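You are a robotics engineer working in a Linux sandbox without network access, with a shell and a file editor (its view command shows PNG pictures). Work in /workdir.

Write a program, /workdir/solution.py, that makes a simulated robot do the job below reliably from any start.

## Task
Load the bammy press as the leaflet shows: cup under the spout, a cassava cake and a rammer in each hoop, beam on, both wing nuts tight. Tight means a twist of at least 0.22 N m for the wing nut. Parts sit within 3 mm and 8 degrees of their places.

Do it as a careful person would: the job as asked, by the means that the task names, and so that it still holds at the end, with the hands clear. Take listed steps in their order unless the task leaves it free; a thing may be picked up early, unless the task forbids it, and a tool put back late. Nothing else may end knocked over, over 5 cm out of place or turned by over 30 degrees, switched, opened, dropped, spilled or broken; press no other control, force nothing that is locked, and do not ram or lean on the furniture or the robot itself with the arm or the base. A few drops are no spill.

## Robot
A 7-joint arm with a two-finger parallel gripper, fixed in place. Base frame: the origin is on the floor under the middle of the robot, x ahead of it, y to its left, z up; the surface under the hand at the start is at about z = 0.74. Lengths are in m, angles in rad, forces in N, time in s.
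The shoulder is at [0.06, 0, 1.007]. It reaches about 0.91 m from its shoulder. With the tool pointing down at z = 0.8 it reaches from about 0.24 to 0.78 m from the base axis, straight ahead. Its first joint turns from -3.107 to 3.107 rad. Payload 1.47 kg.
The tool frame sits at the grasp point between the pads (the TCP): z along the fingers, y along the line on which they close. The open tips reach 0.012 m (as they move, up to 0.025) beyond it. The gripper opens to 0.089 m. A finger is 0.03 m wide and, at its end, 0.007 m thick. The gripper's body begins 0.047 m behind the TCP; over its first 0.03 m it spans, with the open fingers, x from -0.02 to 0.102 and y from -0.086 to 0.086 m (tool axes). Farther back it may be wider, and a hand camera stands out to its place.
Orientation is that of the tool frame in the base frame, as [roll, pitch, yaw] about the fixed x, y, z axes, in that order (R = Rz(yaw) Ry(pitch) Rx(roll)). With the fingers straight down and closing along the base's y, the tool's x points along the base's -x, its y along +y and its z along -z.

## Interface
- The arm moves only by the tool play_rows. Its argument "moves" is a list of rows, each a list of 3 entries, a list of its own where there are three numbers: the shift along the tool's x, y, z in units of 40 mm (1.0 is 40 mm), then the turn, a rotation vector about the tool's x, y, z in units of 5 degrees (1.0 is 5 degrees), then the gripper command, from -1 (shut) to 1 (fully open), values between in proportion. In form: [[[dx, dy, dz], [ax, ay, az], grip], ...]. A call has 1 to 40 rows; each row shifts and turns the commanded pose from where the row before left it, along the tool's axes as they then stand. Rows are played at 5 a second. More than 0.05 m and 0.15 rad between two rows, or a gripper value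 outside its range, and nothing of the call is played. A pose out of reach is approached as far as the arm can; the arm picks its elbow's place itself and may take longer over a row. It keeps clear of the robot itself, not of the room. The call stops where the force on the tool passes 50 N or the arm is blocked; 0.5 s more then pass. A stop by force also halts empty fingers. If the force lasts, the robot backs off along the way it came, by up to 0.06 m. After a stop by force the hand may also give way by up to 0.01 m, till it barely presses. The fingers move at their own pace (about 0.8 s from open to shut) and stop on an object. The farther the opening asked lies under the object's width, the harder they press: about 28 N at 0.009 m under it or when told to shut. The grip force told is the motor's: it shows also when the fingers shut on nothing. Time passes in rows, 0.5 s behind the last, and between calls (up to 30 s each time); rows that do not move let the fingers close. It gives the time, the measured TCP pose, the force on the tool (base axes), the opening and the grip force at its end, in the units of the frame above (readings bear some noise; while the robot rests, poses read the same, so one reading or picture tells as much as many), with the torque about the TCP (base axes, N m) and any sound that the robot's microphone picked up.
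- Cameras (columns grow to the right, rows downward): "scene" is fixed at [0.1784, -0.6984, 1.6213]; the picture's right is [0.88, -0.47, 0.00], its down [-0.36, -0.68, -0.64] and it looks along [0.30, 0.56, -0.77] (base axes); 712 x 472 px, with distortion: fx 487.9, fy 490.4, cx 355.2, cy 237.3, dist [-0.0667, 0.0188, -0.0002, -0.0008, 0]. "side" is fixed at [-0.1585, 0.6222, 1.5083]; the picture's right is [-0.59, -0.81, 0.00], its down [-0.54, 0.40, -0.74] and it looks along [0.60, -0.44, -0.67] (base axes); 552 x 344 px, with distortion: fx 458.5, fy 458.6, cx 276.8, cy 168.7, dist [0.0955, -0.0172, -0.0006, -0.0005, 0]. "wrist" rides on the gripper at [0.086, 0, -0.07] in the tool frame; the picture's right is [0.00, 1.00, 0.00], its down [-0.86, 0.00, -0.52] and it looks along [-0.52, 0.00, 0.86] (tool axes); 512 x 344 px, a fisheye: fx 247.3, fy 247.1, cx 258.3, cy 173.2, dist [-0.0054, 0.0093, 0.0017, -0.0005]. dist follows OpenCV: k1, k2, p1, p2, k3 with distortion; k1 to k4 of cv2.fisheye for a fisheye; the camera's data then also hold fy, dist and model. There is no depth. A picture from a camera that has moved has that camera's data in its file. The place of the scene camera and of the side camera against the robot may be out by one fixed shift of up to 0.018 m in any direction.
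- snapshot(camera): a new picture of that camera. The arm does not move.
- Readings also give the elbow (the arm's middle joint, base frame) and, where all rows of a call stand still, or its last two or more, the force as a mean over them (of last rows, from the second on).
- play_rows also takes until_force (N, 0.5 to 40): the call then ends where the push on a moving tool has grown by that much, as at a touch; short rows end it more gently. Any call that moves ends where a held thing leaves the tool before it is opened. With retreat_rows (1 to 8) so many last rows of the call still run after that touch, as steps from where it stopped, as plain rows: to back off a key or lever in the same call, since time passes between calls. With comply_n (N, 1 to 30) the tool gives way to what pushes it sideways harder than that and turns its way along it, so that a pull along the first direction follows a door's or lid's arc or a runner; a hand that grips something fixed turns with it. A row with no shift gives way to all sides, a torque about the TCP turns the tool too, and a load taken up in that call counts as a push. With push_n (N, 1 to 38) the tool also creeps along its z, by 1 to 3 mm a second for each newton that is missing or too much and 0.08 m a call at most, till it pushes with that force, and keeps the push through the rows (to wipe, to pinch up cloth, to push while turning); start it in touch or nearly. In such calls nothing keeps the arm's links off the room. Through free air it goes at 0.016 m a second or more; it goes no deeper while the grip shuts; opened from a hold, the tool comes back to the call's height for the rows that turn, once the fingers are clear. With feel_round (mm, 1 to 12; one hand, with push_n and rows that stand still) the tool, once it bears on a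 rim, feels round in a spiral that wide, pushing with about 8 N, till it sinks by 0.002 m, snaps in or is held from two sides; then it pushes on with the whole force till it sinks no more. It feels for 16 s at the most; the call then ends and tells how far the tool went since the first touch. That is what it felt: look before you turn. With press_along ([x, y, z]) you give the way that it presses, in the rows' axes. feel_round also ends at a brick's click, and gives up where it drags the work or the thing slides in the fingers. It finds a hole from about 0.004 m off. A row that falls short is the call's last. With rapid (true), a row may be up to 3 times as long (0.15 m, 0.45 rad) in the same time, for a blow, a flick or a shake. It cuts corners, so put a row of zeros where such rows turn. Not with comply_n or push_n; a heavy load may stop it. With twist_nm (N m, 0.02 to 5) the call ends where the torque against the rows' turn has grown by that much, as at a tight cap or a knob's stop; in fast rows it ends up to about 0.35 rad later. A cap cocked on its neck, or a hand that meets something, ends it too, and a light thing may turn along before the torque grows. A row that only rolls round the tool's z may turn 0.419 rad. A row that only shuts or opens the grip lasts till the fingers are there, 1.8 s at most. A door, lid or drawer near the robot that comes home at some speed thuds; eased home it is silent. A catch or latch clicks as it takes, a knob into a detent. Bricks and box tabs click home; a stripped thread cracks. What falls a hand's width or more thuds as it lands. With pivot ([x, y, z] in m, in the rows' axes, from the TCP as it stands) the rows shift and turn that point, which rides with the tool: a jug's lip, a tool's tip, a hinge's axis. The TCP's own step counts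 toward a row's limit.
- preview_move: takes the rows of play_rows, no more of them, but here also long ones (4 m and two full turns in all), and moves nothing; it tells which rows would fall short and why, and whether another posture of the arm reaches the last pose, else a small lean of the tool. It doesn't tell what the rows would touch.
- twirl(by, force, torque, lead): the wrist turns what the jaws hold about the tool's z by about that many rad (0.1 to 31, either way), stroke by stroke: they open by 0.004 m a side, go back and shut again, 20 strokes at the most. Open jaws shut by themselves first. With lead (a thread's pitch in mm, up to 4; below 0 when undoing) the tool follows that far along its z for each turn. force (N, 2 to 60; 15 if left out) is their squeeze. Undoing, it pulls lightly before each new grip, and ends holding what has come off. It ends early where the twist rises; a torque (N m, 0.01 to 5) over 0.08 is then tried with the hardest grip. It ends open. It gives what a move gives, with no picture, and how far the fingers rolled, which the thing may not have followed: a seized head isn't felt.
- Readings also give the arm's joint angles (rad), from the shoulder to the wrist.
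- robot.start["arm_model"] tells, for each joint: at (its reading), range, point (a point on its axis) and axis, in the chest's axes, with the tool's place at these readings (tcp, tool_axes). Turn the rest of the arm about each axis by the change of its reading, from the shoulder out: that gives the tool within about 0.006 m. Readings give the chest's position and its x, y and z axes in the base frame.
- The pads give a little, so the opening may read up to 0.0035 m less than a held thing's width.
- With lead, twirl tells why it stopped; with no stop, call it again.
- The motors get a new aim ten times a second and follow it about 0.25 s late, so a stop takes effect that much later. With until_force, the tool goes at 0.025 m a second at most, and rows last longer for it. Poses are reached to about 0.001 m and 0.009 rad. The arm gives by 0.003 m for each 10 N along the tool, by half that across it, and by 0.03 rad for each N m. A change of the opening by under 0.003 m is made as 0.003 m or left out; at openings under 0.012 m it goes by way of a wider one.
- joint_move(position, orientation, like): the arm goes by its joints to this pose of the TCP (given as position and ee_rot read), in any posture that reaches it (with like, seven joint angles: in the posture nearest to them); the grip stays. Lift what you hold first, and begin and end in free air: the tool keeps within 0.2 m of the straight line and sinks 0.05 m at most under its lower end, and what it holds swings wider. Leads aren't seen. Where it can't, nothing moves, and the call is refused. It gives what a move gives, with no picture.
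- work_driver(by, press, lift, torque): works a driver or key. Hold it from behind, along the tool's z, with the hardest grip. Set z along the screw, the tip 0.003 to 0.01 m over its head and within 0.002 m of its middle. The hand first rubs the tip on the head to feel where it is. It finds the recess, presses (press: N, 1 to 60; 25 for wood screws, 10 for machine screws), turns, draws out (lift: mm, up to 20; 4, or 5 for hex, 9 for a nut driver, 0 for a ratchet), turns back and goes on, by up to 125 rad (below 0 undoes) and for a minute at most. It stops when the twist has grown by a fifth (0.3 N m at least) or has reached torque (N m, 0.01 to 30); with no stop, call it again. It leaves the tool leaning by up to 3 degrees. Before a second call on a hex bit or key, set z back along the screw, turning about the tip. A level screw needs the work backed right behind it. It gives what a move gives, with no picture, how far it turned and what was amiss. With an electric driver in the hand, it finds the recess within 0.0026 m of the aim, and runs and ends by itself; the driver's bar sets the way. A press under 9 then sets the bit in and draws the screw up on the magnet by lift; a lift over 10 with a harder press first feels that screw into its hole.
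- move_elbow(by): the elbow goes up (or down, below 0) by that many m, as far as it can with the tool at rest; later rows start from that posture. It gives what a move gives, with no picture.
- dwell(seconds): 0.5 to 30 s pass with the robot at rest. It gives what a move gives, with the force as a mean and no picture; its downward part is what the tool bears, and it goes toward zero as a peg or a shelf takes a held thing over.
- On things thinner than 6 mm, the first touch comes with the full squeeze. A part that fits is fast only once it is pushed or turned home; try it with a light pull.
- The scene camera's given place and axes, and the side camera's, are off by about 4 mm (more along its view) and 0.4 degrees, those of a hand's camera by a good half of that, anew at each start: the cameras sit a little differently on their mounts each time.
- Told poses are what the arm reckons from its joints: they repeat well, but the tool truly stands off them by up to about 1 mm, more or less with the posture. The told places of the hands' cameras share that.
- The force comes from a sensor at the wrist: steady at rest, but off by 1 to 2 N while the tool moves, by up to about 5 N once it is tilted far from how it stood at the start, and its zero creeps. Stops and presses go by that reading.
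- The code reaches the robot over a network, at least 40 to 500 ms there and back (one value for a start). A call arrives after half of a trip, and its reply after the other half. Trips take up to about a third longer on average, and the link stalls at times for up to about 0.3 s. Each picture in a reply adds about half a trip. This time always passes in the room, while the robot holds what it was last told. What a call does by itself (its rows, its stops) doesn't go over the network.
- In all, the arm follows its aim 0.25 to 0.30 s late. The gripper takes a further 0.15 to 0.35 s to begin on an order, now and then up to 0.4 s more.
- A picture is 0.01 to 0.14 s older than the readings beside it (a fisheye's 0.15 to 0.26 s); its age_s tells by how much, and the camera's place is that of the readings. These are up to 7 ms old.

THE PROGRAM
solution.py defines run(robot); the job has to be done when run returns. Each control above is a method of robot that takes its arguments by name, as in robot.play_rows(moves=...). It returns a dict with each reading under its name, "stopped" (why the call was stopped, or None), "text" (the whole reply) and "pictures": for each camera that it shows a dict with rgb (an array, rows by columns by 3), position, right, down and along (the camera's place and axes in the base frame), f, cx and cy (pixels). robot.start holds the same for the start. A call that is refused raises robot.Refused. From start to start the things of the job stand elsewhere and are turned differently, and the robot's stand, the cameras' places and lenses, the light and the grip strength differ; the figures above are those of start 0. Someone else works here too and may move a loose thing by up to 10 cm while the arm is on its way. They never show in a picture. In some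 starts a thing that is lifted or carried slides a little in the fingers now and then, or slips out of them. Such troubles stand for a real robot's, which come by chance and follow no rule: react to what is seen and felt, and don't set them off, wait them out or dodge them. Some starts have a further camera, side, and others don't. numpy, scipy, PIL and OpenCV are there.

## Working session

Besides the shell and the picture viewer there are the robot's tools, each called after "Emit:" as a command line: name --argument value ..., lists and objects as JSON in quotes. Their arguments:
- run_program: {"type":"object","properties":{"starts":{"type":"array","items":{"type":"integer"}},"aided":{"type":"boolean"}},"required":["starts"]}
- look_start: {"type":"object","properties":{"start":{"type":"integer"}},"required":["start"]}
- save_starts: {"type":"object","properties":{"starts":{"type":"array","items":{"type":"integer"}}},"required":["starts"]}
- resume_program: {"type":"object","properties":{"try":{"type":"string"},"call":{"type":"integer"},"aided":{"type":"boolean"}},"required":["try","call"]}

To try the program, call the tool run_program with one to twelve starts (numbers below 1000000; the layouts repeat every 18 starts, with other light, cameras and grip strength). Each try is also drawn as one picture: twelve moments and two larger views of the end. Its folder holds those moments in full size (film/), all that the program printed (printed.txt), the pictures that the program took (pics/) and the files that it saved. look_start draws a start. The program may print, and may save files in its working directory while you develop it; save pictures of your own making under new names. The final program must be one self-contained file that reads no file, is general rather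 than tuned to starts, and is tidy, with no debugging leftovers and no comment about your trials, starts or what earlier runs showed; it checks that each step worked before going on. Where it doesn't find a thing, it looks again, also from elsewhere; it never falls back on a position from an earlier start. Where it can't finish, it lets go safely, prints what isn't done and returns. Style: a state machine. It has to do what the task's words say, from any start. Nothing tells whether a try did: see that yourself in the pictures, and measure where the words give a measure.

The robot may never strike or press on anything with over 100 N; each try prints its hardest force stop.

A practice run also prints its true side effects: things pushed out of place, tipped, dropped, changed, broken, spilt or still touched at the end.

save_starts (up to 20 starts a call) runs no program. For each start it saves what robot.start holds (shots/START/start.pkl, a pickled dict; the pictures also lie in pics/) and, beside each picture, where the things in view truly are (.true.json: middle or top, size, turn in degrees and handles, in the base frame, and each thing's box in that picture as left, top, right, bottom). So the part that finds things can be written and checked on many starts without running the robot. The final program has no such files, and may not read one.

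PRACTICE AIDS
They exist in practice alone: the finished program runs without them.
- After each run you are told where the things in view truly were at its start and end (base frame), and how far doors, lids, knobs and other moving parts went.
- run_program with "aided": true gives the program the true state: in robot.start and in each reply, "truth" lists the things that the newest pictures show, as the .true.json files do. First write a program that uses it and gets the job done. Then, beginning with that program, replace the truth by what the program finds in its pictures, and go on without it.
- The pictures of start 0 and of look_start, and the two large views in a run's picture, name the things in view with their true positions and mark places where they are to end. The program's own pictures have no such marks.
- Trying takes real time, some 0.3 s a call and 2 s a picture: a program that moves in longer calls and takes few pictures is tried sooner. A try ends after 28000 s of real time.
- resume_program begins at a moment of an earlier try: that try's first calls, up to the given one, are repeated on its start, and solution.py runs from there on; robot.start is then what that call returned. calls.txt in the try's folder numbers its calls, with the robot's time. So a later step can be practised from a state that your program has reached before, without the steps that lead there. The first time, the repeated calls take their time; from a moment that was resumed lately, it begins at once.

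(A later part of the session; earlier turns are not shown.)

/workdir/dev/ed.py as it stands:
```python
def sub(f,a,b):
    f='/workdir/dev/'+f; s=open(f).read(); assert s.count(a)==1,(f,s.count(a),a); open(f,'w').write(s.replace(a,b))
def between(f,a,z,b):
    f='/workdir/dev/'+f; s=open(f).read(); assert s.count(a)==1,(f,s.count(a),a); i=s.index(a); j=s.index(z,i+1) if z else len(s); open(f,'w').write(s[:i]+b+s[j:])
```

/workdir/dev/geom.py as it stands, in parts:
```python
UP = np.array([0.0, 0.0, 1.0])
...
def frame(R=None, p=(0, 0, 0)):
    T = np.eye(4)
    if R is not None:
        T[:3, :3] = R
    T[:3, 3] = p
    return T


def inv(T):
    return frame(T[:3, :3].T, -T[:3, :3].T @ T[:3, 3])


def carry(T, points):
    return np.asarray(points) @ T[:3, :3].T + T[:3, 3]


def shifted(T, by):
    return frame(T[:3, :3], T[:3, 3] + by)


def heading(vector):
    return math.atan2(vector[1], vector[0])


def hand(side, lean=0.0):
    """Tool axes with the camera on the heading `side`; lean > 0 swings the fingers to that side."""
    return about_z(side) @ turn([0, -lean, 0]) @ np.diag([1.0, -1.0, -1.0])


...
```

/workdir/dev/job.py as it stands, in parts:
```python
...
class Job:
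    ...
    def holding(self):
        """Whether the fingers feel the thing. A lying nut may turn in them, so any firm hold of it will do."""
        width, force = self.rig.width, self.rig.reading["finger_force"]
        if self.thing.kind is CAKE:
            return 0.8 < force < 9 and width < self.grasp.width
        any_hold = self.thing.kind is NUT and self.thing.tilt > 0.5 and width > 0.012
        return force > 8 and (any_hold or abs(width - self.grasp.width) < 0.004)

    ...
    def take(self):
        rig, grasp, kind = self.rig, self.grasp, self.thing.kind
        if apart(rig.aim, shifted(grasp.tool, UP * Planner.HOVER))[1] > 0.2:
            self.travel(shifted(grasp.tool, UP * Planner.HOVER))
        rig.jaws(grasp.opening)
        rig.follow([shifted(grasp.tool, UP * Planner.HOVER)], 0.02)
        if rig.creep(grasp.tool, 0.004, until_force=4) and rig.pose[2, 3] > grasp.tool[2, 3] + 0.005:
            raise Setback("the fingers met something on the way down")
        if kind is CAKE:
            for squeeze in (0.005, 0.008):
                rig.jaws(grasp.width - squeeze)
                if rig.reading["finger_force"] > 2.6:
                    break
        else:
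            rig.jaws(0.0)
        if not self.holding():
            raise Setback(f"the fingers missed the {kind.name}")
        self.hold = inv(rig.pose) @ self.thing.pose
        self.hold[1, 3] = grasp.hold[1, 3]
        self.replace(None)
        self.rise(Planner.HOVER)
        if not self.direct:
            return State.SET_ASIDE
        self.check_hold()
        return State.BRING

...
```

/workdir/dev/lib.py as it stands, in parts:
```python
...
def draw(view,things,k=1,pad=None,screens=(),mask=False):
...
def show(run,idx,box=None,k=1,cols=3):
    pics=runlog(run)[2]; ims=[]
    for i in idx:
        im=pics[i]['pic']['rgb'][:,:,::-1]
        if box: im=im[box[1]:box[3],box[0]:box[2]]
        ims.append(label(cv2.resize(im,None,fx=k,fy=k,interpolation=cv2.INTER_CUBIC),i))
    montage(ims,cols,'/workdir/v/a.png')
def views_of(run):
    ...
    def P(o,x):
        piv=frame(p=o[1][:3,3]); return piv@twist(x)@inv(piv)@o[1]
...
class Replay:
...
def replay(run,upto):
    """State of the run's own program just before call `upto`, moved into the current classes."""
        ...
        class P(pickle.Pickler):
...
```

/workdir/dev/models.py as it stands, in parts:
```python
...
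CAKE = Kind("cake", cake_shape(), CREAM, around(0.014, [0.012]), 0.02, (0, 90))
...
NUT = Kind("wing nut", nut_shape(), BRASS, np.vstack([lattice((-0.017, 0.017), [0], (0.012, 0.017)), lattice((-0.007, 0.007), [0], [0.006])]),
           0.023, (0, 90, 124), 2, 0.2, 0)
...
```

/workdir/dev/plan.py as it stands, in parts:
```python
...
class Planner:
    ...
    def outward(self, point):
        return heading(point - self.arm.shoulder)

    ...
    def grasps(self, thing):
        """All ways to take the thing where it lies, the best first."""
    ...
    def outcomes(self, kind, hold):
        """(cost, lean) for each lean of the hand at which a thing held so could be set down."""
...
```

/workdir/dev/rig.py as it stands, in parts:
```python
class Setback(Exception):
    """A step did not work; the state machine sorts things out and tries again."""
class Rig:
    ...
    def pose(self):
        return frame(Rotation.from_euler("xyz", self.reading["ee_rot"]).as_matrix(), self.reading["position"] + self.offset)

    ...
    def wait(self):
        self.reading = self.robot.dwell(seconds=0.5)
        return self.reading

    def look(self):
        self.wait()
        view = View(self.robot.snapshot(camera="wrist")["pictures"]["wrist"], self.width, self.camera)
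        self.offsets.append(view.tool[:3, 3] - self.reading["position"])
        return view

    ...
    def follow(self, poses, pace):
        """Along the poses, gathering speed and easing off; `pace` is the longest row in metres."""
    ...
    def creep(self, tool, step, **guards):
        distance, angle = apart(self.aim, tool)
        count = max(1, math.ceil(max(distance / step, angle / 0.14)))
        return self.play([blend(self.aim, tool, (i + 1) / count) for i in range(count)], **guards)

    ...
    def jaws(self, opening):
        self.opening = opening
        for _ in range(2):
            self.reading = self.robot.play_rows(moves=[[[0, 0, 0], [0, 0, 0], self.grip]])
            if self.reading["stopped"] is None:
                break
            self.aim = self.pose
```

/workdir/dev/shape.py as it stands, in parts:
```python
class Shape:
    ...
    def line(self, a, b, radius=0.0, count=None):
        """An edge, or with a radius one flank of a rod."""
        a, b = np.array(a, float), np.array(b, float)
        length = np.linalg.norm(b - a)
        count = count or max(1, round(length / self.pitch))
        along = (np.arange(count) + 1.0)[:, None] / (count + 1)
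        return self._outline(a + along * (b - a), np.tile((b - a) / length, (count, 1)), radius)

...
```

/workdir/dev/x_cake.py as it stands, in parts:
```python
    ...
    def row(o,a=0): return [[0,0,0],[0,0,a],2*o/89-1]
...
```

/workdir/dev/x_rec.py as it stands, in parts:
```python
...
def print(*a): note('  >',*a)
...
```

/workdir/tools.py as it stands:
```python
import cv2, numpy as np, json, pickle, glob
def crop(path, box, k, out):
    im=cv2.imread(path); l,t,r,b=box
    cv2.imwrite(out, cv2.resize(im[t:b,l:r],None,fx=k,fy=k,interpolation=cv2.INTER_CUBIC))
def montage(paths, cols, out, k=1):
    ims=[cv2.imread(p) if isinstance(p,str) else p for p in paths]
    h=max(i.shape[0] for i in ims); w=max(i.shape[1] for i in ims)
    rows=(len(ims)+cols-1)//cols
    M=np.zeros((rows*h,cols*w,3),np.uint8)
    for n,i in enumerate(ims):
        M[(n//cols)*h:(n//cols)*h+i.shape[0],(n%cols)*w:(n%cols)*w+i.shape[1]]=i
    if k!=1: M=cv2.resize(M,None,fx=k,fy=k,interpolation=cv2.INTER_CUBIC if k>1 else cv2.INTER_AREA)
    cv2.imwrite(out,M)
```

Emit:
run_program --starts '[11,15,1]' --aided true

```text
start 11: the program ran to its end; ended at 331 s after 223 calls; force stops 0; side effects: bammy cake3 broken; picture: runs/024_start11/film.png
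truly, at the start (base frame, m): enamel drip cup middle [0.67, -0.164, 0.76], turned -136.0 degrees; drain board middle [0.359, 0.138, 0.749], turned 88.0 degrees; press beam middle [0.355, -0.395, 0.75], turned 94.0 degrees; steel hoop middle [0.49, 0.162, 0.758], turned -8.0 degrees; cassava cake middle [0.529, 0.487, 0.75], turned -144.0 degrees; wooden rammer middle [0.367, -0.118, 0.758], turned -45.0 degrees; steel hoop middle [0.346, 0.439, 0.758], turned 123.0 degrees; cassava cake middle [0.671, 0.203, 0.75], turned -31.0 degrees; wooden rammer middle [0.624, -0.518, 0.758], turned -84.0 degrees; steel hoop middle [0.655, 0.284, 0.758], turned 115.0 degrees; cassava cake middle [0.487, 0.232, 0.75], turned 92.0 degrees; wooden rammer middle [0.636, -0.315, 0.758], turned 8.0 degrees; wing nut middle [0.726, -0.367, 0.749], turned -60.0 degrees; wing nut middle [0.479, -0.313, 0.749], turned 47.0 degrees
truly, at the end (base frame, m): enamel drip cup middle [0.67, -0.164, 0.76], turned -136.0 degrees; drain board middle [0.359, 0.138, 0.749], turned 88.0 degrees; press beam middle [0.355, -0.395, 0.75], turned 94.0 degrees; steel hoop middle [0.49, 0.162, 0.758], turned -8.0 degrees; cassava cake middle [0.529, 0.487, 0.75], turned -144.0 degrees; wooden rammer middle [0.367, -0.118, 0.758], turned -45.0 degrees; steel hoop middle [0.346, 0.439, 0.758], turned 123.0 degrees; cassava cake middle [0.671, 0.203, 0.75], turned -31.0 degrees; wooden rammer middle [0.624, -0.518, 0.758], turned -84.0 degrees; steel hoop middle [0.655, 0.284, 0.758], turned 115.0 degrees; cassava cake middle [0.491, 0.235, 0.75], turned 107.0 degrees; wooden rammer middle [0.636, -0.315, 0.758], turned 8.0 degrees; wing nut middle [0.726, -0.367, 0.749], turned -60.0 degrees; wing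 nut middle [0.479, -0.313, 0.749], turned 47.0 degrees; green cutting mat middle [0.51, 0.36, 0.742], turned -90.0 degrees; leaflet middle [0.836, -0.017, 0.873], turned -90.0 degrees

start 15: the program ran to its end; ended at 353 s after 223 calls; force stops 0; side effects: bammy cake3 broken; picture: runs/024_start15/film.png
truly, at the start (base frame, m): enamel drip cup middle [0.356, -0.216, 0.76], turned -119.0 degrees; drain board middle [0.37, 0.251, 0.749], turned 90.0 degrees; press beam middle [0.42, -0.441, 0.75], turned -81.0 degrees; steel hoop middle [0.736, 0.269, 0.758], turned -88.0 degrees; cassava cake middle [0.503, 0.496, 0.753], turned 42.0 degrees; wooden rammer middle [0.436, -0.184, 0.758], turned -67.0 degrees; steel hoop middle [0.609, 0.246, 0.758], turned -13.0 degrees; cassava cake middle [0.733, 0.17, 0.75], turned -125.0 degrees; wooden rammer middle [0.657, -0.293, 0.758], turned 60.0 degrees; steel hoop middle [0.506, 0.234, 0.758], turned -55.0 degrees; cassava cake middle [0.657, 0.35, 0.75], turned 68.0 degrees; wooden rammer middle [0.417, -0.095, 0.758], turned 124.0 degrees; wing nut middle [0.655, -0.219, 0.749], turned -169.0 degrees; wing nut middle [0.602, -0.392, 0.749], turned 100.0 degrees; green cutting mat middle [0.576, 0.457, 0.742], turned -88.0 degrees
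truly, at the end (base frame, m): enamel drip cup middle [0.356, -0.216, 0.76], turned -119.0 degrees; drain board middle [0.37, 0.251, 0.749], turned 90.0 degrees; press beam middle [0.42, -0.441, 0.75], turned -81.0 degrees; steel hoop middle [0.736, 0.269, 0.758], turned -88.0 degrees; cassava cake middle [0.503, 0.496, 0.753], turned 42.0 degrees; wooden rammer middle [0.436, -0.184, 0.758], turned -67.0 degrees; steel hoop middle [0.609, 0.246, 0.758], turned -13.0 degrees; cassava cake middle [0.733, 0.17, 0.75], turned -125.0 degrees; wooden rammer middle [0.657, -0.293, 0.758], turned 60.0 degrees; steel hoop middle [0.506, 0.234, 0.758], turned -55.0 degrees; cassava cake middle [0.662, 0.353, 0.75], turned 64.0 degrees; wooden rammer middle [0.417, -0.095, 0.758], turned 124.0 degrees; wing nut middle [0.655, -0.219, 0.749], turned -169.0 degrees; wing nut middle [0.602, -0.392, 0.749], turned 100.0 degrees; green cutting mat middle [0.576, 0.457, 0.742], turned -88.0 degrees; leaflet middle [0.88, 0.02, 0.873], turned -89.0 degrees

start 1: the program ran to its end; ended at 364 s after 223 calls; force stops 0; side effects: none; picture: runs/024_start1/film.png
truly, at the start (base frame, m): enamel drip cup middle [0.572, -0.177, 0.76], turned 170.0 degrees; drain board middle [0.264, 0.21, 0.749], turned -84.0 degrees; press beam middle [0.31, -0.163, 0.75], turned -85.0 degrees; steel hoop middle [0.441, 0.314, 0.758], turned -41.0 degrees; cassava cake middle [0.483, 0.553, 0.75], turned -172.0 degrees; wooden rammer middle [0.608, -0.086, 0.758], turned -4.0 degrees; steel hoop middle [0.556, 0.363, 0.758], turned -27.0 degrees; cassava cake middle [0.246, 0.427, 0.75], turned 80.0 degrees; wooden rammer middle [0.416, -0.19, 0.758], turned 46.0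 degrees; steel hoop middle [0.366, 0.203, 0.758], turned -169.0 degrees; cassava cake middle [0.324, 0.567, 0.75], turned -68.0 degrees; wooden rammer middle [0.575, -0.288, 0.758], turned 178.0 degrees; wing nut middle [0.672, -0.284, 0.749], turned -104.0 degrees; wing nut middle [0.673, -0.375, 0.749], turned -135.0 degrees; leaflet middle [0.77, -0.029, 0.873], turned -92.0 degrees
truly, at the end (base frame, m): enamel drip cup middle [0.572, -0.177, 0.76], turned 170.0 degrees; drain board middle [0.264, 0.21, 0.749], turned -84.0 degrees; press beam middle [0.31, -0.163, 0.75], turned -85.0 degrees; steel hoop middle [0.441, 0.314, 0.758], turned -41.0 degrees; cassava cake middle [0.483, 0.553, 0.75], turned -172.0 degrees; wooden rammer middle [0.608, -0.086, 0.758], turned -4.0 degrees; steel hoop middle [0.556, 0.363, 0.758], turned -27.0 degrees; cassava cake middle [0.247, 0.431, 0.75], turned 78.0 degrees; wooden rammer middle [0.416, -0.19, 0.758], turned 46.0 degrees; steel hoop middle [0.366, 0.203, 0.758], turned -169.0 degrees; cassava cake middle [0.324, 0.567, 0.75], turned -68.0 degrees; wooden rammer middle [0.575, -0.288, 0.758], turned 178.0 degrees; wing nut middle [0.672, -0.284, 0.749], turned -104.0 degrees; wing nut middle [0.673, -0.375, 0.749], turned -135.0 degrees; green cutting mat middle [0.46, 0.46, 0.742], turned -90.0 degrees
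```

```bash
cd /workdir/runs; for s in 11 15 1; do echo == $s; cat 024_start$s/out.txt; done
```

```text
== 11
42>38.5 39.5/0/1.5>38.9/1 34.7/15/1.4>39.2/1 38.9/1/1.4>38.9/1 33.6/12/1.4>39.2/1 38.9/1/1.4>38.9/1 47.9/1/1.5>38.9/1
ramp.5 37.5/2/4.7>37.5/2 37.5/1/3.8>37.5/2 37.5/2/3.9>37.5/2 38.1/2/4.0>38.1/2 38.1/2/3.8>38.1/2 38.1/2/4.0>38.1/2
ramp.5wig 38.1/1/3.8>38.1/1 38.4/2/4.3!>38.1/1 37.2/1/3.8>37.5/2 37.5/2/4.4>37.5/1 44.5/0/4.4>32.5/12 39.2/6/4.4>37.5/2
ramp1wig 38.1/2/3.4!>37.5/1 37.2/2/2.6>37.2/1 42.8/2/3.1!>37.5/2 46.5/1/3.3>38.1/1 36.4/8/2.6>38.1/5 40.3/2/3.1!>37.5/2
steps 38.1/3/2.5!>37.5/2 37.5/1/2.6!>37.5/1 36.7/2/2.0>36.7/2 42.0/2/2.3!>36.4/2 38.1/2/2.3!>37.5/1 38.1/0/2.6!>38.1/1
55>37wig 37.5/1/1.8>37.5/2 36.7/2/1.8>36.7/1 37.2/2/1.8>37.5/2 36.7/2/1.8>36.7/2 37.2/1/1.8>37.2/1 36.7/2/1.9>36.7/2
41>37 37.2/1/1.4>37.2/1 36.7/2/1.1>36.7/2 36.7/2/1.2>36.7/2 37.2/1/1.3>37.2/1 36.4/2/1.2>36.7/2 37.2/1/1.0>37.2/2
55>37 36.4/2/1.2>36.4/2 36.4/2/1.4>36.4/2 36.4/2/1.4>36.4/2 36.4/2/1.6>36.4/2 36.4/1/1.4>36.4/2 36.4/2/1.6>36.4/2
55>34 33.3/9/2.6!>34.4/5 38.4/2/2.1!>33.6/3 34.4/2/1.7>34.4/2 33.3/9/1.2>35.6/6 33.3/4/1.2>33.3/3 33.6/2/1.7>33.6/3
== 15
42>38.5 38.7/0/2.0!>39.0/1 38.4/1/1.5>38.4/1 38.7/0/2.0!>39.0/1 33.6/0/1.6>38.7/0 32.6/10/1.5>38.7/1 39.0/0/1.5>39.0/0
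ramp.5 37.1/2/4.7>37.1/1 37.1/2/4.5>37.1/2 37.8/1/4.7>37.8/1 36.8/2/3.9>36.8/2 37.8/1/5.8!>37.8/0 37.1/1/4.7>37.1/1
ramp.5wig 36.8/1/3.9>36.8/2 37.8/1/4.5!>37.1/1 36.8/1/4.4>36.8/2 36.5/2/3.9>36.5/2 36.8/2/4.5>36.8/1 36.5/1/4.4>36.5/2
ramp1wig 36.5/2/2.7>36.5/2 37.1/2/2.7>37.1/2 36.8/2/3.3>36.8/2 36.8/3/2.7>36.5/2 36.5/1/3.3>36.5/2 36.8/1/2.7>36.8/1
steps 37.1/1/1.9>37.1/1 37.1/0/1.9>37.1/1 36.5/2/1.9>36.5/2 36.5/2/1.9>36.5/2 36.8/1/2.4>36.8/2 37.1/1/2.1>37.1/2
55>37wig 37.8/0/2.1!>37.8/1 37.1/1/1.9>37.1/1 36.5/2/1.9>36.5/2 36.5/2/1.9>36.5/2 36.5/2/2.1>36.5/2 37.8/0/2.3!>38.1/1
41>37 37.1/1/1.5>37.1/1 37.1/0/2.0!>38.1/1 37.1/1/1.5>37.1/2 34.9/18/1.2>37.8/2 36.8/2/1.4>36.8/1 37.1/1/1.4>37.1/1
55>37 37.1/0/2.1!>37.8/1 37.1/1/1.3>37.1/1 34.6/19/1.3>37.8/1 37.1/0/2.2!>37.8/2 37.1/1/1.3>37.1/1 37.8/1/1.5>37.1/1
55>34 31.7/20/1.5>35.5/0 34.6/2/1.5>34.6/2 33.6/2/1.5>33.6/2 34.6/2/1.5>34.6/2 33.6/2/1.5>33.6/2 34.6/2/1.5>34.6/1
== 1
42>38.5 40.9/1/1.6>38.4/1 38.7/1/1.6>38.7/1 38.1/0/1.6>39.1/1 38.7/1/1.8>38.7/2 37.2/2/1.5>37.2/2 33.5/0/1.6>38.4/1
ramp.5 38.1/1/4.5!>37.5/1 37.2/2/3.9>37.2/2 37.2/2/4.0>37.2/2 38.1/1/9.1>38.1/1 38.1/2/4.5>33.5/18 37.5/1/4.6>37.5/1
ramp.5wig 38.1/1/4.5>38.1/1 37.2/1/4.0>37.2/1 37.5/2/4.6>37.5/1 38.1/1/4.5>38.1/1 37.5/2/4.9>37.5/1 38.1/1/3.9>38.1/1
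ramp1wig 37.5/2/2.8>37.5/2 37.5/2/2.8>37.5/2 37.5/2/2.8>37.5/2 37.5/2/2.8>37.5/2 37.5/2/2.8>37.5/2 37.2/2/3.4>37.5/2
steps 37.5/2/2.0>37.5/2 37.2/2/2.0>37.2/2 37.2/2/1.9>37.2/2 37.2/2/2.0>37.2/2 37.2/2/2.0>37.2/2 37.5/2/2.0>37.5/2
55>37wig 37.2/1/2.0>37.2/2 32.9/14/2.6>38.1/2 37.2/2/2.0>37.5/2 37.5/1/2.5>37.5/1 37.5/1/2.5>38.1/2 38.4/4/2.2!>37.5/1
41>37 46.8/0/2.0!>37.2/2 37.5/2/1.4>37.5/1 37.2/2/1.5>37.2/2 37.5/1/1.4>32.5/13 36.3/8/1.2>37.2/2 37.5/2/1.4>37.5/1
55>37 37.2/2/1.4>37.2/2 37.5/1/1.6>37.5/1 37.2/1/1.3>37.2/2 37.5/1/1.4>37.5/1 37.2/2/1.4>37.2/2 37.5/1/1.6>37.5/1
55>34 35.3/4/1.6>35.3/4 35.3/3/1.3>35.3/3 35.3/4/1.6>35.7/2 35.7/3/1.6>35.7/3 32.9/0/2.5>35.3/4 35.3/4/1.4>35.3/3
```

```bash
cd /workdir/dev; python3 - <<'E'
from ed import *
between('x_cake.py',"        plans={'42>38.5'","        for name,","        plans={'55>33':(55,[row(33)]),'55>33b':(55,[row(33)]),'47>33':(47,[row(33)]),'55>32':(55,[row(32)]),'55>34':(55,[row(34)])}\n")
E
cat head.py geom.py shape.py models.py vision.py world.py plan.py rig.py x_cake.py > ../solution.py
```

```text
(no output)
```

Emit:
run_program --starts '[11,15,17]' --aided true

```text
start 11: the program ran to its end; ended at 162 s after 127 calls; force stops 0; side effects: bammy cake3 broken; picture: runs/025_start11/film.png
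truly, at the start (base frame, m): enamel drip cup middle [0.67, -0.164, 0.76], turned -136.0 degrees; drain board middle [0.359, 0.138, 0.749], turned 88.0 degrees; press beam middle [0.355, -0.395, 0.75], turned 94.0 degrees; steel hoop middle [0.49, 0.162, 0.758], turned -8.0 degrees; cassava cake middle [0.529, 0.487, 0.75], turned -144.0 degrees; wooden rammer middle [0.367, -0.118, 0.758], turned -45.0 degrees; steel hoop middle [0.346, 0.439, 0.758], turned 123.0 degrees; cassava cake middle [0.671, 0.203, 0.75], turned -31.0 degrees; wooden rammer middle [0.624, -0.518, 0.758], turned -84.0 degrees; steel hoop middle [0.655, 0.284, 0.758], turned 115.0 degrees; cassava cake middle [0.487, 0.232, 0.75], turned 92.0 degrees; wooden rammer middle [0.636, -0.315, 0.758], turned 8.0 degrees; wing nut middle [0.726, -0.367, 0.749], turned -60.0 degrees; wing nut middle [0.479, -0.313, 0.749], turned 47.0 degrees
truly, at the end (base frame, m): enamel drip cup middle [0.67, -0.164, 0.76], turned -136.0 degrees; drain board middle [0.359, 0.138, 0.749], turned 88.0 degrees; press beam middle [0.355, -0.395, 0.75], turned 94.0 degrees; steel hoop middle [0.49, 0.162, 0.758], turned -8.0 degrees; cassava cake middle [0.529, 0.487, 0.75], turned -144.0 degrees; wooden rammer middle [0.367, -0.118, 0.758], turned -45.0 degrees; steel hoop middle [0.346, 0.439, 0.758], turned 123.0 degrees; cassava cake middle [0.671, 0.203, 0.75], turned -31.0 degrees; wooden rammer middle [0.624, -0.518, 0.758], turned -84.0 degrees; steel hoop middle [0.655, 0.284, 0.758], turned 115.0 degrees; cassava cake middle [0.488, 0.233, 0.75], turned 91.0 degrees; wooden rammer middle [0.636, -0.315, 0.758], turned 8.0 degrees; wing nut middle [0.726, -0.367, 0.749], turned -60.0 degrees; wing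 nut middle [0.479, -0.313, 0.749], turned 47.0 degrees; green cutting mat middle [0.51, 0.36, 0.742], turned -90.0 degrees; leaflet middle [0.836, -0.017, 0.873], turned -90.0 degrees

start 15: the program ran to its end; ended at 169 s after 127 calls; force stops 0; side effects: bammy cake3 broken; picture: runs/025_start15/film.png
truly, at the start (base frame, m): enamel drip cup middle [0.356, -0.216, 0.76], turned -119.0 degrees; drain board middle [0.37, 0.251, 0.749], turned 90.0 degrees; press beam middle [0.42, -0.441, 0.75], turned -81.0 degrees; steel hoop middle [0.736, 0.269, 0.758], turned -88.0 degrees; cassava cake middle [0.503, 0.496, 0.753], turned 42.0 degrees; wooden rammer middle [0.436, -0.184, 0.758], turned -67.0 degrees; steel hoop middle [0.609, 0.246, 0.758], turned -13.0 degrees; cassava cake middle [0.733, 0.17, 0.75], turned -125.0 degrees; wooden rammer middle [0.657, -0.293, 0.758], turned 60.0 degrees; steel hoop middle [0.506, 0.234, 0.758], turned -55.0 degrees; cassava cake middle [0.657, 0.35, 0.75], turned 68.0 degrees; wooden rammer middle [0.417, -0.095, 0.758], turned 124.0 degrees; wing nut middle [0.655, -0.219, 0.749], turned -169.0 degrees; wing nut middle [0.602, -0.392, 0.749], turned 100.0 degrees; green cutting mat middle [0.576, 0.457, 0.742], turned -88.0 degrees
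truly, at the end (base frame, m): enamel drip cup middle [0.356, -0.216, 0.76], turned -119.0 degrees; drain board middle [0.37, 0.251, 0.749], turned 90.0 degrees; press beam middle [0.42, -0.441, 0.75], turned -81.0 degrees; steel hoop middle [0.736, 0.269, 0.758], turned -88.0 degrees; cassava cake middle [0.503, 0.496, 0.753], turned 42.0 degrees; wooden rammer middle [0.436, -0.184, 0.758], turned -67.0 degrees; steel hoop middle [0.609, 0.246, 0.758], turned -13.0 degrees; cassava cake middle [0.733, 0.17, 0.75], turned -125.0 degrees; wooden rammer middle [0.657, -0.293, 0.758], turned 60.0 degrees; steel hoop middle [0.506, 0.234, 0.758], turned -55.0 degrees; cassava cake middle [0.659, 0.352, 0.75], turned 64.0 degrees; wooden rammer middle [0.417, -0.095, 0.758], turned 124.0 degrees; wing nut middle [0.655, -0.219, 0.749], turned -169.0 degrees; wing nut middle [0.602, -0.392, 0.749], turned 100.0 degrees; green cutting mat middle [0.576, 0.457, 0.742], turned -88.0 degrees; leaflet middle [0.88, 0.02, 0.873], turned -89.0 degrees

start 17: the program ran to its end; ended at 163 s after 127 calls; force stops 0; side effects: bammy cake1 broken; picture: runs/025_start17/film.png
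truly, at the start (base frame, m): enamel drip cup middle [0.589, -0.201, 0.76], turned -98.0 degrees; drain board middle [0.324, 0.361, 0.749], turned 100.0 degrees; press beam middle [0.332, -0.168, 0.75], turned -91.0 degrees; steel hoop middle [0.509, 0.575, 0.758], turned 15.0 degrees; cassava cake middle [0.496, 0.298, 0.75], turned 67.0 degrees; wooden rammer middle [0.679, -0.174, 0.758], turned 39.0 degrees; steel hoop middle [0.419, -0.041, 0.758], turned -65.0 degrees; cassava cake middle [0.778, 0.475, 0.75], turned -100.0 degrees; wooden rammer middle [0.44, -0.206, 0.758], turned -137.0 degrees; steel hoop middle [0.641, 0.273, 0.758], turned 143.0 degrees; cassava cake middle [0.565, 0.348, 0.75], turned 98.0 degrees; wooden rammer middle [0.622, -0.313, 0.758], turned -22.0 degrees; wing nut middle [0.514, -0.267, 0.749], turned -109.0 degrees; wing nut middle [0.282, -0.171, 0.749], turned 83.0 degrees
truly, at the end (base frame, m): enamel drip cup middle [0.589, -0.201, 0.76], turned -98.0 degrees; drain board middle [0.324, 0.361, 0.749], turned 100.0 degrees; press beam middle [0.332, -0.168, 0.75], turned -91.0 degrees; steel hoop middle [0.509, 0.575, 0.758], turned 15.0 degrees; cassava cake middle [0.5, 0.305, 0.75], turned 69.0 degrees; wooden rammer middle [0.679, -0.174, 0.758], turned 39.0 degrees; steel hoop middle [0.419, -0.041, 0.758], turned -65.0 degrees; cassava cake middle [0.778, 0.475, 0.75], turned -100.0 degrees; wooden rammer middle [0.44, -0.206, 0.758], turned -137.0 degrees; steel hoop middle [0.641, 0.273, 0.758], turned 143.0 degrees; cassava cake middle [0.565, 0.348, 0.75], turned 98.0 degrees; wooden rammer middle [0.622, -0.313, 0.758], turned -22.0 degrees; wing nut middle [0.514, -0.267, 0.749], turned -109.0 degrees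; wing nut middle [0.282, -0.171, 0.749], turned 83.0 degrees; green cutting mat middle [0.51, 0.46, 0.742], turned -90.0 degrees; leaflet middle [0.808, 0.099, 0.873], turned -95.0 degrees
```

```bash
cd /workdir/runs; for s in 11 15 17; do echo == $s; cat 025_start$s/out.txt; done
```

```text
== 11
55>33 33.6/10/1.4>36.4/0 33.6/3/1.8>33.6/3 34.7/9/2.3!>42.3/0 35.3/4/2.3!>33.3/3 32.5/4/1.4>32.5/4 33.3/3/1.6>33.3/3
55>33b 33.9/3/1.2>33.9/3 33.3/3/1.7>33.3/3 32.8/8/1.2>33.9/6 32.5/5/1.5>32.5/4 35.6/5/2.1!>42.3/0 33.6/3/1.4>33.6/3
47>33 32.5/4/1.4>32.5/4 32.5/15/1.2>33.6/6 35.6/7/2.0!>33.6/2 33.6/3/1.3>33.6/2 35.6/7/2.0!>33.9/2 33.6/3/1.2>33.6/3
55>32 29.7/20/1.4>33.9/8 31.6/14/1.4>34.4/1 31.6/5/1.7>31.6/5 33.6/4/2.3!>41.7/1 31.9/5/1.2>34.4/1 28.8/18/1.6>35.3/1
55>34 34.7/1/2.0!>34.7/1 34.4/2/1.4>34.4/0 33.6/2/1.4>33.6/2 35.3/0/2.2!>34.7/1 34.4/2/1.4>34.4/1 33.6/2/1.4>33.6/2
== 15
55>33 34.6/5/2.2>34.6/6 33.3/14/1.3>34.6/4 33.3/2/1.6>33.3/2 33.6/1/2.4!>33.9/1 33.6/2/1.3>33.6/1 32.6/2/1.7>32.6/2
55>33b 33.6/2/1.5>33.6/2 32.6/2/1.7>32.6/2 33.6/2/1.3>33.6/2 33.3/2/2.1>33.3/2 33.6/1/1.3>33.6/1 33.3/2/1.7>33.3/2
47>33 33.6/2/1.3>33.6/1 33.3/2/1.5>33.3/2 33.6/2/1.5>33.6/2 33.3/3/1.3>32.6/2 33.3/2/1.5>33.3/2 32.6/2/1.7>32.6/2
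55>32 32.3/2/1.7>32.3/2 38.4/2/2.2!>32.3/3 30.4/19/1.5>32.6/4 30.1/20/1.5>32.6/3 27.5/14/1.6>33.9/1 32.3/2/1.4>32.3/1
55>34 34.6/0/1.5>34.6/1 34.6/0/1.3>34.6/0 34.6/0/1.4>34.6/0 34.6/0/1.5>34.6/0 34.6/0/1.3>34.6/0 34.6/0/1.4>34.6/0
== 17
55>33 32.9/16/1.4>35.7/0 33.6/3/1.2>33.6/3 32.5/4/1.4>32.5/4 31.8/17/1.3>35.3/1 32.9/8/1.1>33.9/1 34.7/5/1.9!>32.9/3
55>33b 33.6/2/1.4>33.6/2 42.7/0/2.2!>33.6/2 33.6/2/1.4>33.6/2 42.3/0/2.6!>33.6/2 33.6/2/1.4>33.6/2 33.9/4/2.3!>35.7/0
47>33 33.6/2/1.1>33.6/2 35.3/4/1.9!>32.9/2 33.6/3/1.2>33.6/2 33.6/2/1.2>33.6/2 34.3/4/2.0!>33.6/2 33.6/2/1.2>33.6/2
55>32 34.3/2/2.5!>31.8/4 28.7/17/1.5>33.3/4 33.9/7/2.2!>32.5/3 37.4/1/2.1!>32.5/2 40.9/1/2.2!>32.5/3 34.3/0/2.2!>32.9/1
55>34 34.7/1/1.9!>34.3/1 33.9/1/1.1>33.9/1 34.3/1/2.1!>34.3/1 34.3/1/1.9!>34.3/1 34.3/1/2.2!>34.3/1 42.7/1/1.9!>36.7/0
```

```bash
cd /workdir/dev; python3 - <<'E'
from ed import *
between('x_cake.py',"        plans={'55>33'","        for name,","""        for rep in range(4):
            robot.play_rows(moves=[row(55)]); rig.opening=0.055; rig.aim=rig.pose; rig.follow([shifted(T,UP*0.016)],0.01)
            tr=robot.snapshot(camera='wrist')['truth']; c=np.array(min((x for x in tr if 'cake' in x['name']),key=lambda x:np.linalg.norm(c-x['centre']))['centre']); T=frame(hand(side),c+UP*0.024)
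            rig.jaws(0.037); rig.wait(); rig.follow([shifted(T,UP*0.016)],0.01); line=['wedge %.1f'%(rig.width*1000)]
            for z in (0.008,0.005,0.002,0,0,0,0.02,0.02,0):
                rig.creep(shifted(T,UP*z),0.002); line.append('%.1f/%.1f/z%.1f'%(rig.width*1000,rig.reading['finger_force'],rig.reading['wrist_force'][2]))
            out.append(' '.join(line))
        plans={'36x1>37':(55,wig([36]+[37]*5)),'36x2>37':(55,wig([36]*2+[37]*4)),'36x3>37':(55,wig([36]*3+[37]*3)),'36>37':(55,[row(36),row(37),row(37)]),'37x2>37.8':(55,wig([37]*2+[37.8]*4))}
""")
E
cat head.py geom.py shape.py models.py vision.py world.py plan.py rig.py x_cake.py > ../solution.py
```

```text
(no output)
```

Emit:
run_program --starts '[11,15,17]' --aided true

```text
start 11: the program crashed; ended at 23 s after 17 calls; force stops 0; side effects: bammy cake3 is still touched; picture: runs/026_start11/film.png
truly, at the start (base frame, m): enamel drip cup middle [0.67, -0.164, 0.76], turned -136.0 degrees; drain board middle [0.359, 0.138, 0.749], turned 88.0 degrees; press beam middle [0.355, -0.395, 0.75], turned 94.0 degrees; steel hoop middle [0.49, 0.162, 0.758], turned -8.0 degrees; cassava cake middle [0.529, 0.487, 0.75], turned -144.0 degrees; wooden rammer middle [0.367, -0.118, 0.758], turned -45.0 degrees; steel hoop middle [0.346, 0.439, 0.758], turned 123.0 degrees; cassava cake middle [0.671, 0.203, 0.75], turned -31.0 degrees; wooden rammer middle [0.624, -0.518, 0.758], turned -84.0 degrees; steel hoop middle [0.655, 0.284, 0.758], turned 115.0 degrees; cassava cake middle [0.487, 0.232, 0.75], turned 92.0 degrees; wooden rammer middle [0.636, -0.315, 0.758], turned 8.0 degrees; wing nut middle [0.726, -0.367, 0.749], turned -60.0 degrees; wing nut middle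 [0.479, -0.313, 0.749], turned 47.0 degrees
truly, at the end (base frame, m): enamel drip cup middle [0.67, -0.164, 0.76], turned -136.0 degrees; drain board middle [0.359, 0.138, 0.749], turned 88.0 degrees; press beam middle [0.355, -0.395, 0.75], turned 94.0 degrees; steel hoop middle [0.49, 0.162, 0.758], turned -8.0 degrees; cassava cake middle [0.529, 0.487, 0.75], turned -144.0 degrees; wooden rammer middle [0.367, -0.118, 0.758], turned -45.0 degrees; steel hoop middle [0.346, 0.439, 0.758], turned 123.0 degrees; cassava cake middle [0.671, 0.203, 0.75], turned -31.0 degrees; wooden rammer middle [0.624, -0.518, 0.758], turned -84.0 degrees; steel hoop middle [0.655, 0.284, 0.758], turned 115.0 degrees; cassava cake middle [0.488, 0.231, 0.75], turned 90.0 degrees; wooden rammer middle [0.636, -0.315, 0.758], turned 8.0 degrees; wing nut middle [0.726, -0.367, 0.749], turned -60.0 degrees; wing nut middle [0.479, -0.313, 0.749], turned 47.0 degrees; green cutting mat middle [0.51, 0.36, 0.742], turned -90.0 degrees; leaflet middle [0.836, -0.017, 0.873], turned -90.0 degrees
Traceback (most recent call last):
  File "solution.py", line 1146, in run
    rig.creep(shifted(T,UP*z),0.002); line.append('%.1f/%.1f/z%.1f'%(rig.width*1000,rig.reading['finger_force'],rig.reading['wrist_force'][2]))
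    ~~~~~~~~~^^^^^^^^^^^^^^^^^^^^^^^
  File "solution.py", line 1110, in creep
    return self.play([blend(self.aim, tool, (i + 1) / count) for i in range(count)], **guards)
           ~~~~~~~~~^^^^^^^^^^^^^^^^^^^^^^^^^^^^^^^^^^^^^^^^^^^^^^^^^^^^^^^^^^^^^^^^^^^^^^^^^^
  File "solution.py", line 1091, in play
    raise Setback(why)
<run_path>.Setback: stopped in row 1: the held thing left the tool; the commanded pose is now the measured one

start 15: the program ran to its end; ended at 263 s after 187 calls; force stops 0; side effects: none; picture: runs/026_start15/film.png
truly, at the start (base frame, m): enamel drip cup middle [0.356, -0.216, 0.76], turned -119.0 degrees; drain board middle [0.37, 0.251, 0.749], turned 90.0 degrees; press beam middle [0.42, -0.441, 0.75], turned -81.0 degrees; steel hoop middle [0.736, 0.269, 0.758], turned -88.0 degrees; cassava cake middle [0.503, 0.496, 0.753], turned 42.0 degrees; wooden rammer middle [0.436, -0.184, 0.758], turned -67.0 degrees; steel hoop middle [0.609, 0.246, 0.758], turned -13.0 degrees; cassava cake middle [0.733, 0.17, 0.75], turned -125.0 degrees; wooden rammer middle [0.657, -0.293, 0.758], turned 60.0 degrees; steel hoop middle [0.506, 0.234, 0.758], turned -55.0 degrees; cassava cake middle [0.657, 0.35, 0.75], turned 68.0 degrees; wooden rammer middle [0.417, -0.095, 0.758], turned 124.0 degrees; wing nut middle [0.655, -0.219, 0.749], turned -169.0 degrees; wing nut middle [0.602, -0.392, 0.749], turned 100.0 degrees; green cutting mat middle [0.576, 0.457, 0.742], turned -88.0 degrees
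truly, at the end (base frame, m): enamel drip cup middle [0.356, -0.216, 0.76], turned -119.0 degrees; drain board middle [0.37, 0.251, 0.749], turned 90.0 degrees; press beam middle [0.42, -0.441, 0.75], turned -81.0 degrees; steel hoop middle [0.736, 0.269, 0.758], turned -88.0 degrees; cassava cake middle [0.503, 0.496, 0.753], turned 42.0 degrees; wooden rammer middle [0.436, -0.184, 0.758], turned -67.0 degrees; steel hoop middle [0.609, 0.246, 0.758], turned -13.0 degrees; cassava cake middle [0.733, 0.17, 0.75], turned -125.0 degrees; wooden rammer middle [0.657, -0.293, 0.758], turned 60.0 degrees; steel hoop middle [0.506, 0.234, 0.758], turned -55.0 degrees; cassava cake middle [0.661, 0.348, 0.75], turned 66.0 degrees; wooden rammer middle [0.417, -0.095, 0.758], turned 124.0 degrees; wing nut middle [0.655, -0.219, 0.749], turned -169.0 degrees; wing nut middle [0.602, -0.392, 0.749], turned 100.0 degrees; green cutting mat middle [0.576, 0.457, 0.742], turned -88.0 degrees; leaflet middle [0.88, 0.02, 0.873], turned -89.0 degrees

start 17: the program crashed; ended at 59 s after 46 calls; force stops 0; side effects: bammy cake1 is still touched; picture: runs/026_start17/film.png
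truly, at the start (base frame, m): enamel drip cup middle [0.589, -0.201, 0.76], turned -98.0 degrees; drain board middle [0.324, 0.361, 0.749], turned 100.0 degrees; press beam middle [0.332, -0.168, 0.75], turned -91.0 degrees; steel hoop middle [0.509, 0.575, 0.758], turned 15.0 degrees; cassava cake middle [0.496, 0.298, 0.75], turned 67.0 degrees; wooden rammer middle [0.679, -0.174, 0.758], turned 39.0 degrees; steel hoop middle [0.419, -0.041, 0.758], turned -65.0 degrees; cassava cake middle [0.778, 0.475, 0.75], turned -100.0 degrees; wooden rammer middle [0.44, -0.206, 0.758], turned -137.0 degrees; steel hoop middle [0.641, 0.273, 0.758], turned 143.0 degrees; cassava cake middle [0.565, 0.348, 0.75], turned 98.0 degrees; wooden rammer middle [0.622, -0.313, 0.758], turned -22.0 degrees; wing nut middle [0.514, -0.267, 0.749], turned -109.0 degrees; wing nut middle [0.282, -0.171, 0.749], turned 83.0 degrees
truly, at the end (base frame, m): enamel drip cup middle [0.589, -0.201, 0.76], turned -98.0 degrees; drain board middle [0.324, 0.361, 0.749], turned 100.0 degrees; press beam middle [0.332, -0.168, 0.75], turned -91.0 degrees; steel hoop middle [0.509, 0.575, 0.758], turned 15.0 degrees; cassava cake middle [0.426, 0.266, 0.75], turned 68.0 degrees; wooden rammer middle [0.679, -0.174, 0.758], turned 39.0 degrees; steel hoop middle [0.419, -0.041, 0.758], turned -65.0 degrees; cassava cake middle [0.778, 0.475, 0.75], turned -100.0 degrees; wooden rammer middle [0.44, -0.206, 0.758], turned -137.0 degrees; steel hoop middle [0.641, 0.273, 0.758], turned 143.0 degrees; cassava cake middle [0.565, 0.348, 0.75], turned 98.0 degrees; wooden rammer middle [0.622, -0.313, 0.758], turned -22.0 degrees; wing nut middle [0.514, -0.267, 0.749], turned -109.0 degrees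; wing nut middle [0.282, -0.171, 0.749], turned 83.0 degrees; green cutting mat middle [0.51, 0.46, 0.742], turned -90.0 degrees; leaflet middle [0.808, 0.099, 0.873], turned -95.0 degrees
Traceback (most recent call last):
  File "solution.py", line 1146, in run
    rig.creep(shifted(T,UP*z),0.002); line.append('%.1f/%.1f/z%.1f'%(rig.width*1000,rig.reading['finger_force'],rig.reading['wrist_force'][2]))
    ~~~~~~~~~^^^^^^^^^^^^^^^^^^^^^^^
  File "solution.py", line 1110, in creep
    return self.play([blend(self.aim, tool, (i + 1) / count) for i in range(count)], **guards)
           ~~~~~~~~~^^^^^^^^^^^^^^^^^^^^^^^^^^^^^^^^^^^^^^^^^^^^^^^^^^^^^^^^^^^^^^^^^^^^^^^^^^
  File "solution.py", line 1091, in play
    raise Setback(why)
<run_path>.Setback: stopped in row 2: the held thing left the tool; the commanded pose is now the measured one
```

```bash
cd /workdir/runs; for s in 11 15 17; do echo == $s; cat 026_start$s/out.txt; done
```

```text
== 11
== 15
wedge 36.8 37.1/0.1/z1.0 37.1/1.4/z3.9 38.1/2.6/z2.4 37.8/1.8/z2.0 37.8/1.1/z1.4 37.8/1.3/z1.2 37.8/1.6/z-0.1 37.8/1.7/z-0.1 37.8/1.2/z0.2
wedge 37.8 37.8/0.0/z0.5 38.1/0.9/z3.1 37.8/1.1/z-0.4 37.8/1.5/z1.4 37.8/0.9/z1.1 37.8/1.4/z1.0 37.8/1.4/z-0.4 37.8/0.8/z-0.4 37.8/1.3/z0.3
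wedge 36.5 36.5/0.2/z0.4 36.8/1.7/z3.3 37.1/1.4/z1.6 37.1/1.5/z1.6 37.1/1.6/z1.3 37.1/1.3/z1.1 37.1/1.4/z-0.3 37.1/1.2/z-0.3 37.1/1.6/z0.7
wedge 37.1 37.1/0.3/z0.7 37.8/1.4/z2.7 37.1/1.3/z-0.3 37.1/1.9/z1.0 37.1/1.8/z1.6 37.1/1.6/z1.4 37.1/1.2/z-0.3 37.1/1.2/z-0.4 37.1/1.2/z-0.1
36x1>37 37.8/1/2.8>37.8/1 36.8/1/2.0>36.8/1 37.1/1/2.0>37.1/1 46.4/0/2.4>37.1/1 37.8/1/2.5>37.8/0 36.8/1/1.9>36.8/1
36x2>37 37.1/1/2.5>37.1/1 37.1/1/1.9>37.1/0 37.1/0/1.9>37.1/1 37.1/0/1.9>37.1/0 36.8/0/1.9>37.1/1 37.1/1/1.9>37.1/0
36x3>37 35.8/2/1.9>35.8/2 36.5/1/1.9>36.5/1 36.8/1/1.9>36.8/1 36.5/1/2.0>36.5/1 36.8/1/1.9>36.8/1 36.5/1/1.9>36.5/2
36>37 36.8/1/1.7>36.8/2 36.5/1/1.9>36.5/1 35.5/2/1.9>35.5/2 36.5/2/1.8>36.5/1 35.8/2/1.9>35.8/2 36.5/1/1.7>36.5/2
37x2>37.8 37.8/0/2.0>37.8/1 38.4/1/2.0>38.4/0 37.8/1/1.9>37.8/1 38.4/0/1.9>38.4/1 38.7/1/2.0>38.4/1 37.8/1/1.9>37.8/0
== 17cat: 026_start11/out.txt: No such file or directory
cat: 026_start17/out.txt: No such file or directory
```

```bash
cd /workdir/dev; python3 - <<'E'
from ed import *
between('job.py',"        if kind is CAKE:\n            for squeeze","        self.hold = inv(rig.pose) @ self.thing.pose","""        for opening in (grasp.width - 0.005, grasp.width - 0.007) if kind is CAKE else [0.0]:
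            rig.jaws(opening)
            if kind is CAKE:
                rig.wait_for_jaws()
            if self.holding():
                break
            rig.jaws(grasp.opening)
        else:
            raise Setback(f"the fingers missed the {kind.name}")
""")
sub('job.py',"return 0.8 < force < 9 and width < self.grasp.width","return width < self.grasp.width and (force > 0.5 or self.rig.wait()[\"finger_force\"] > 0.5)")
sub('rig.py',"""    def look(self):""","""    def wait_for_jaws(self):
        \"\"\"On something soft the jaws may go on correcting their opening for some seconds.\"\"\"
        widths = [self.width]
        while len(widths) < 3 or np.ptp(widths[-3:]) > 0.0005 and len(widths) < 12:
            widths.append(self.wait()["width"])

    def look(self):""")
E
cat > x_t.py <<'E'
from lib import *
job,log,pics=replay('020_start3',384)
t=job.thing; w=job.world; P=job.planner
print(carry(inv(w.press.pose),t.middle),np.degrees(heading(t.pose[:3,2])),np.degrees(P.outward(t.middle)))
G=P.grasps(t)
for g in G: print(g.style,round(g.cost,1),[(round(c,1),round(np.degrees(l))) for c,l in P.outcomes(NUT,g.hold)])
montage([draw(job.sights[0],[t],1.5)],1,'/workdir/v/a.png')
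E
python3 x_t.py
```

```text
[ 0.1045 -0.1201  0.0093] 26.378448868214623 -14.104121796329826
```

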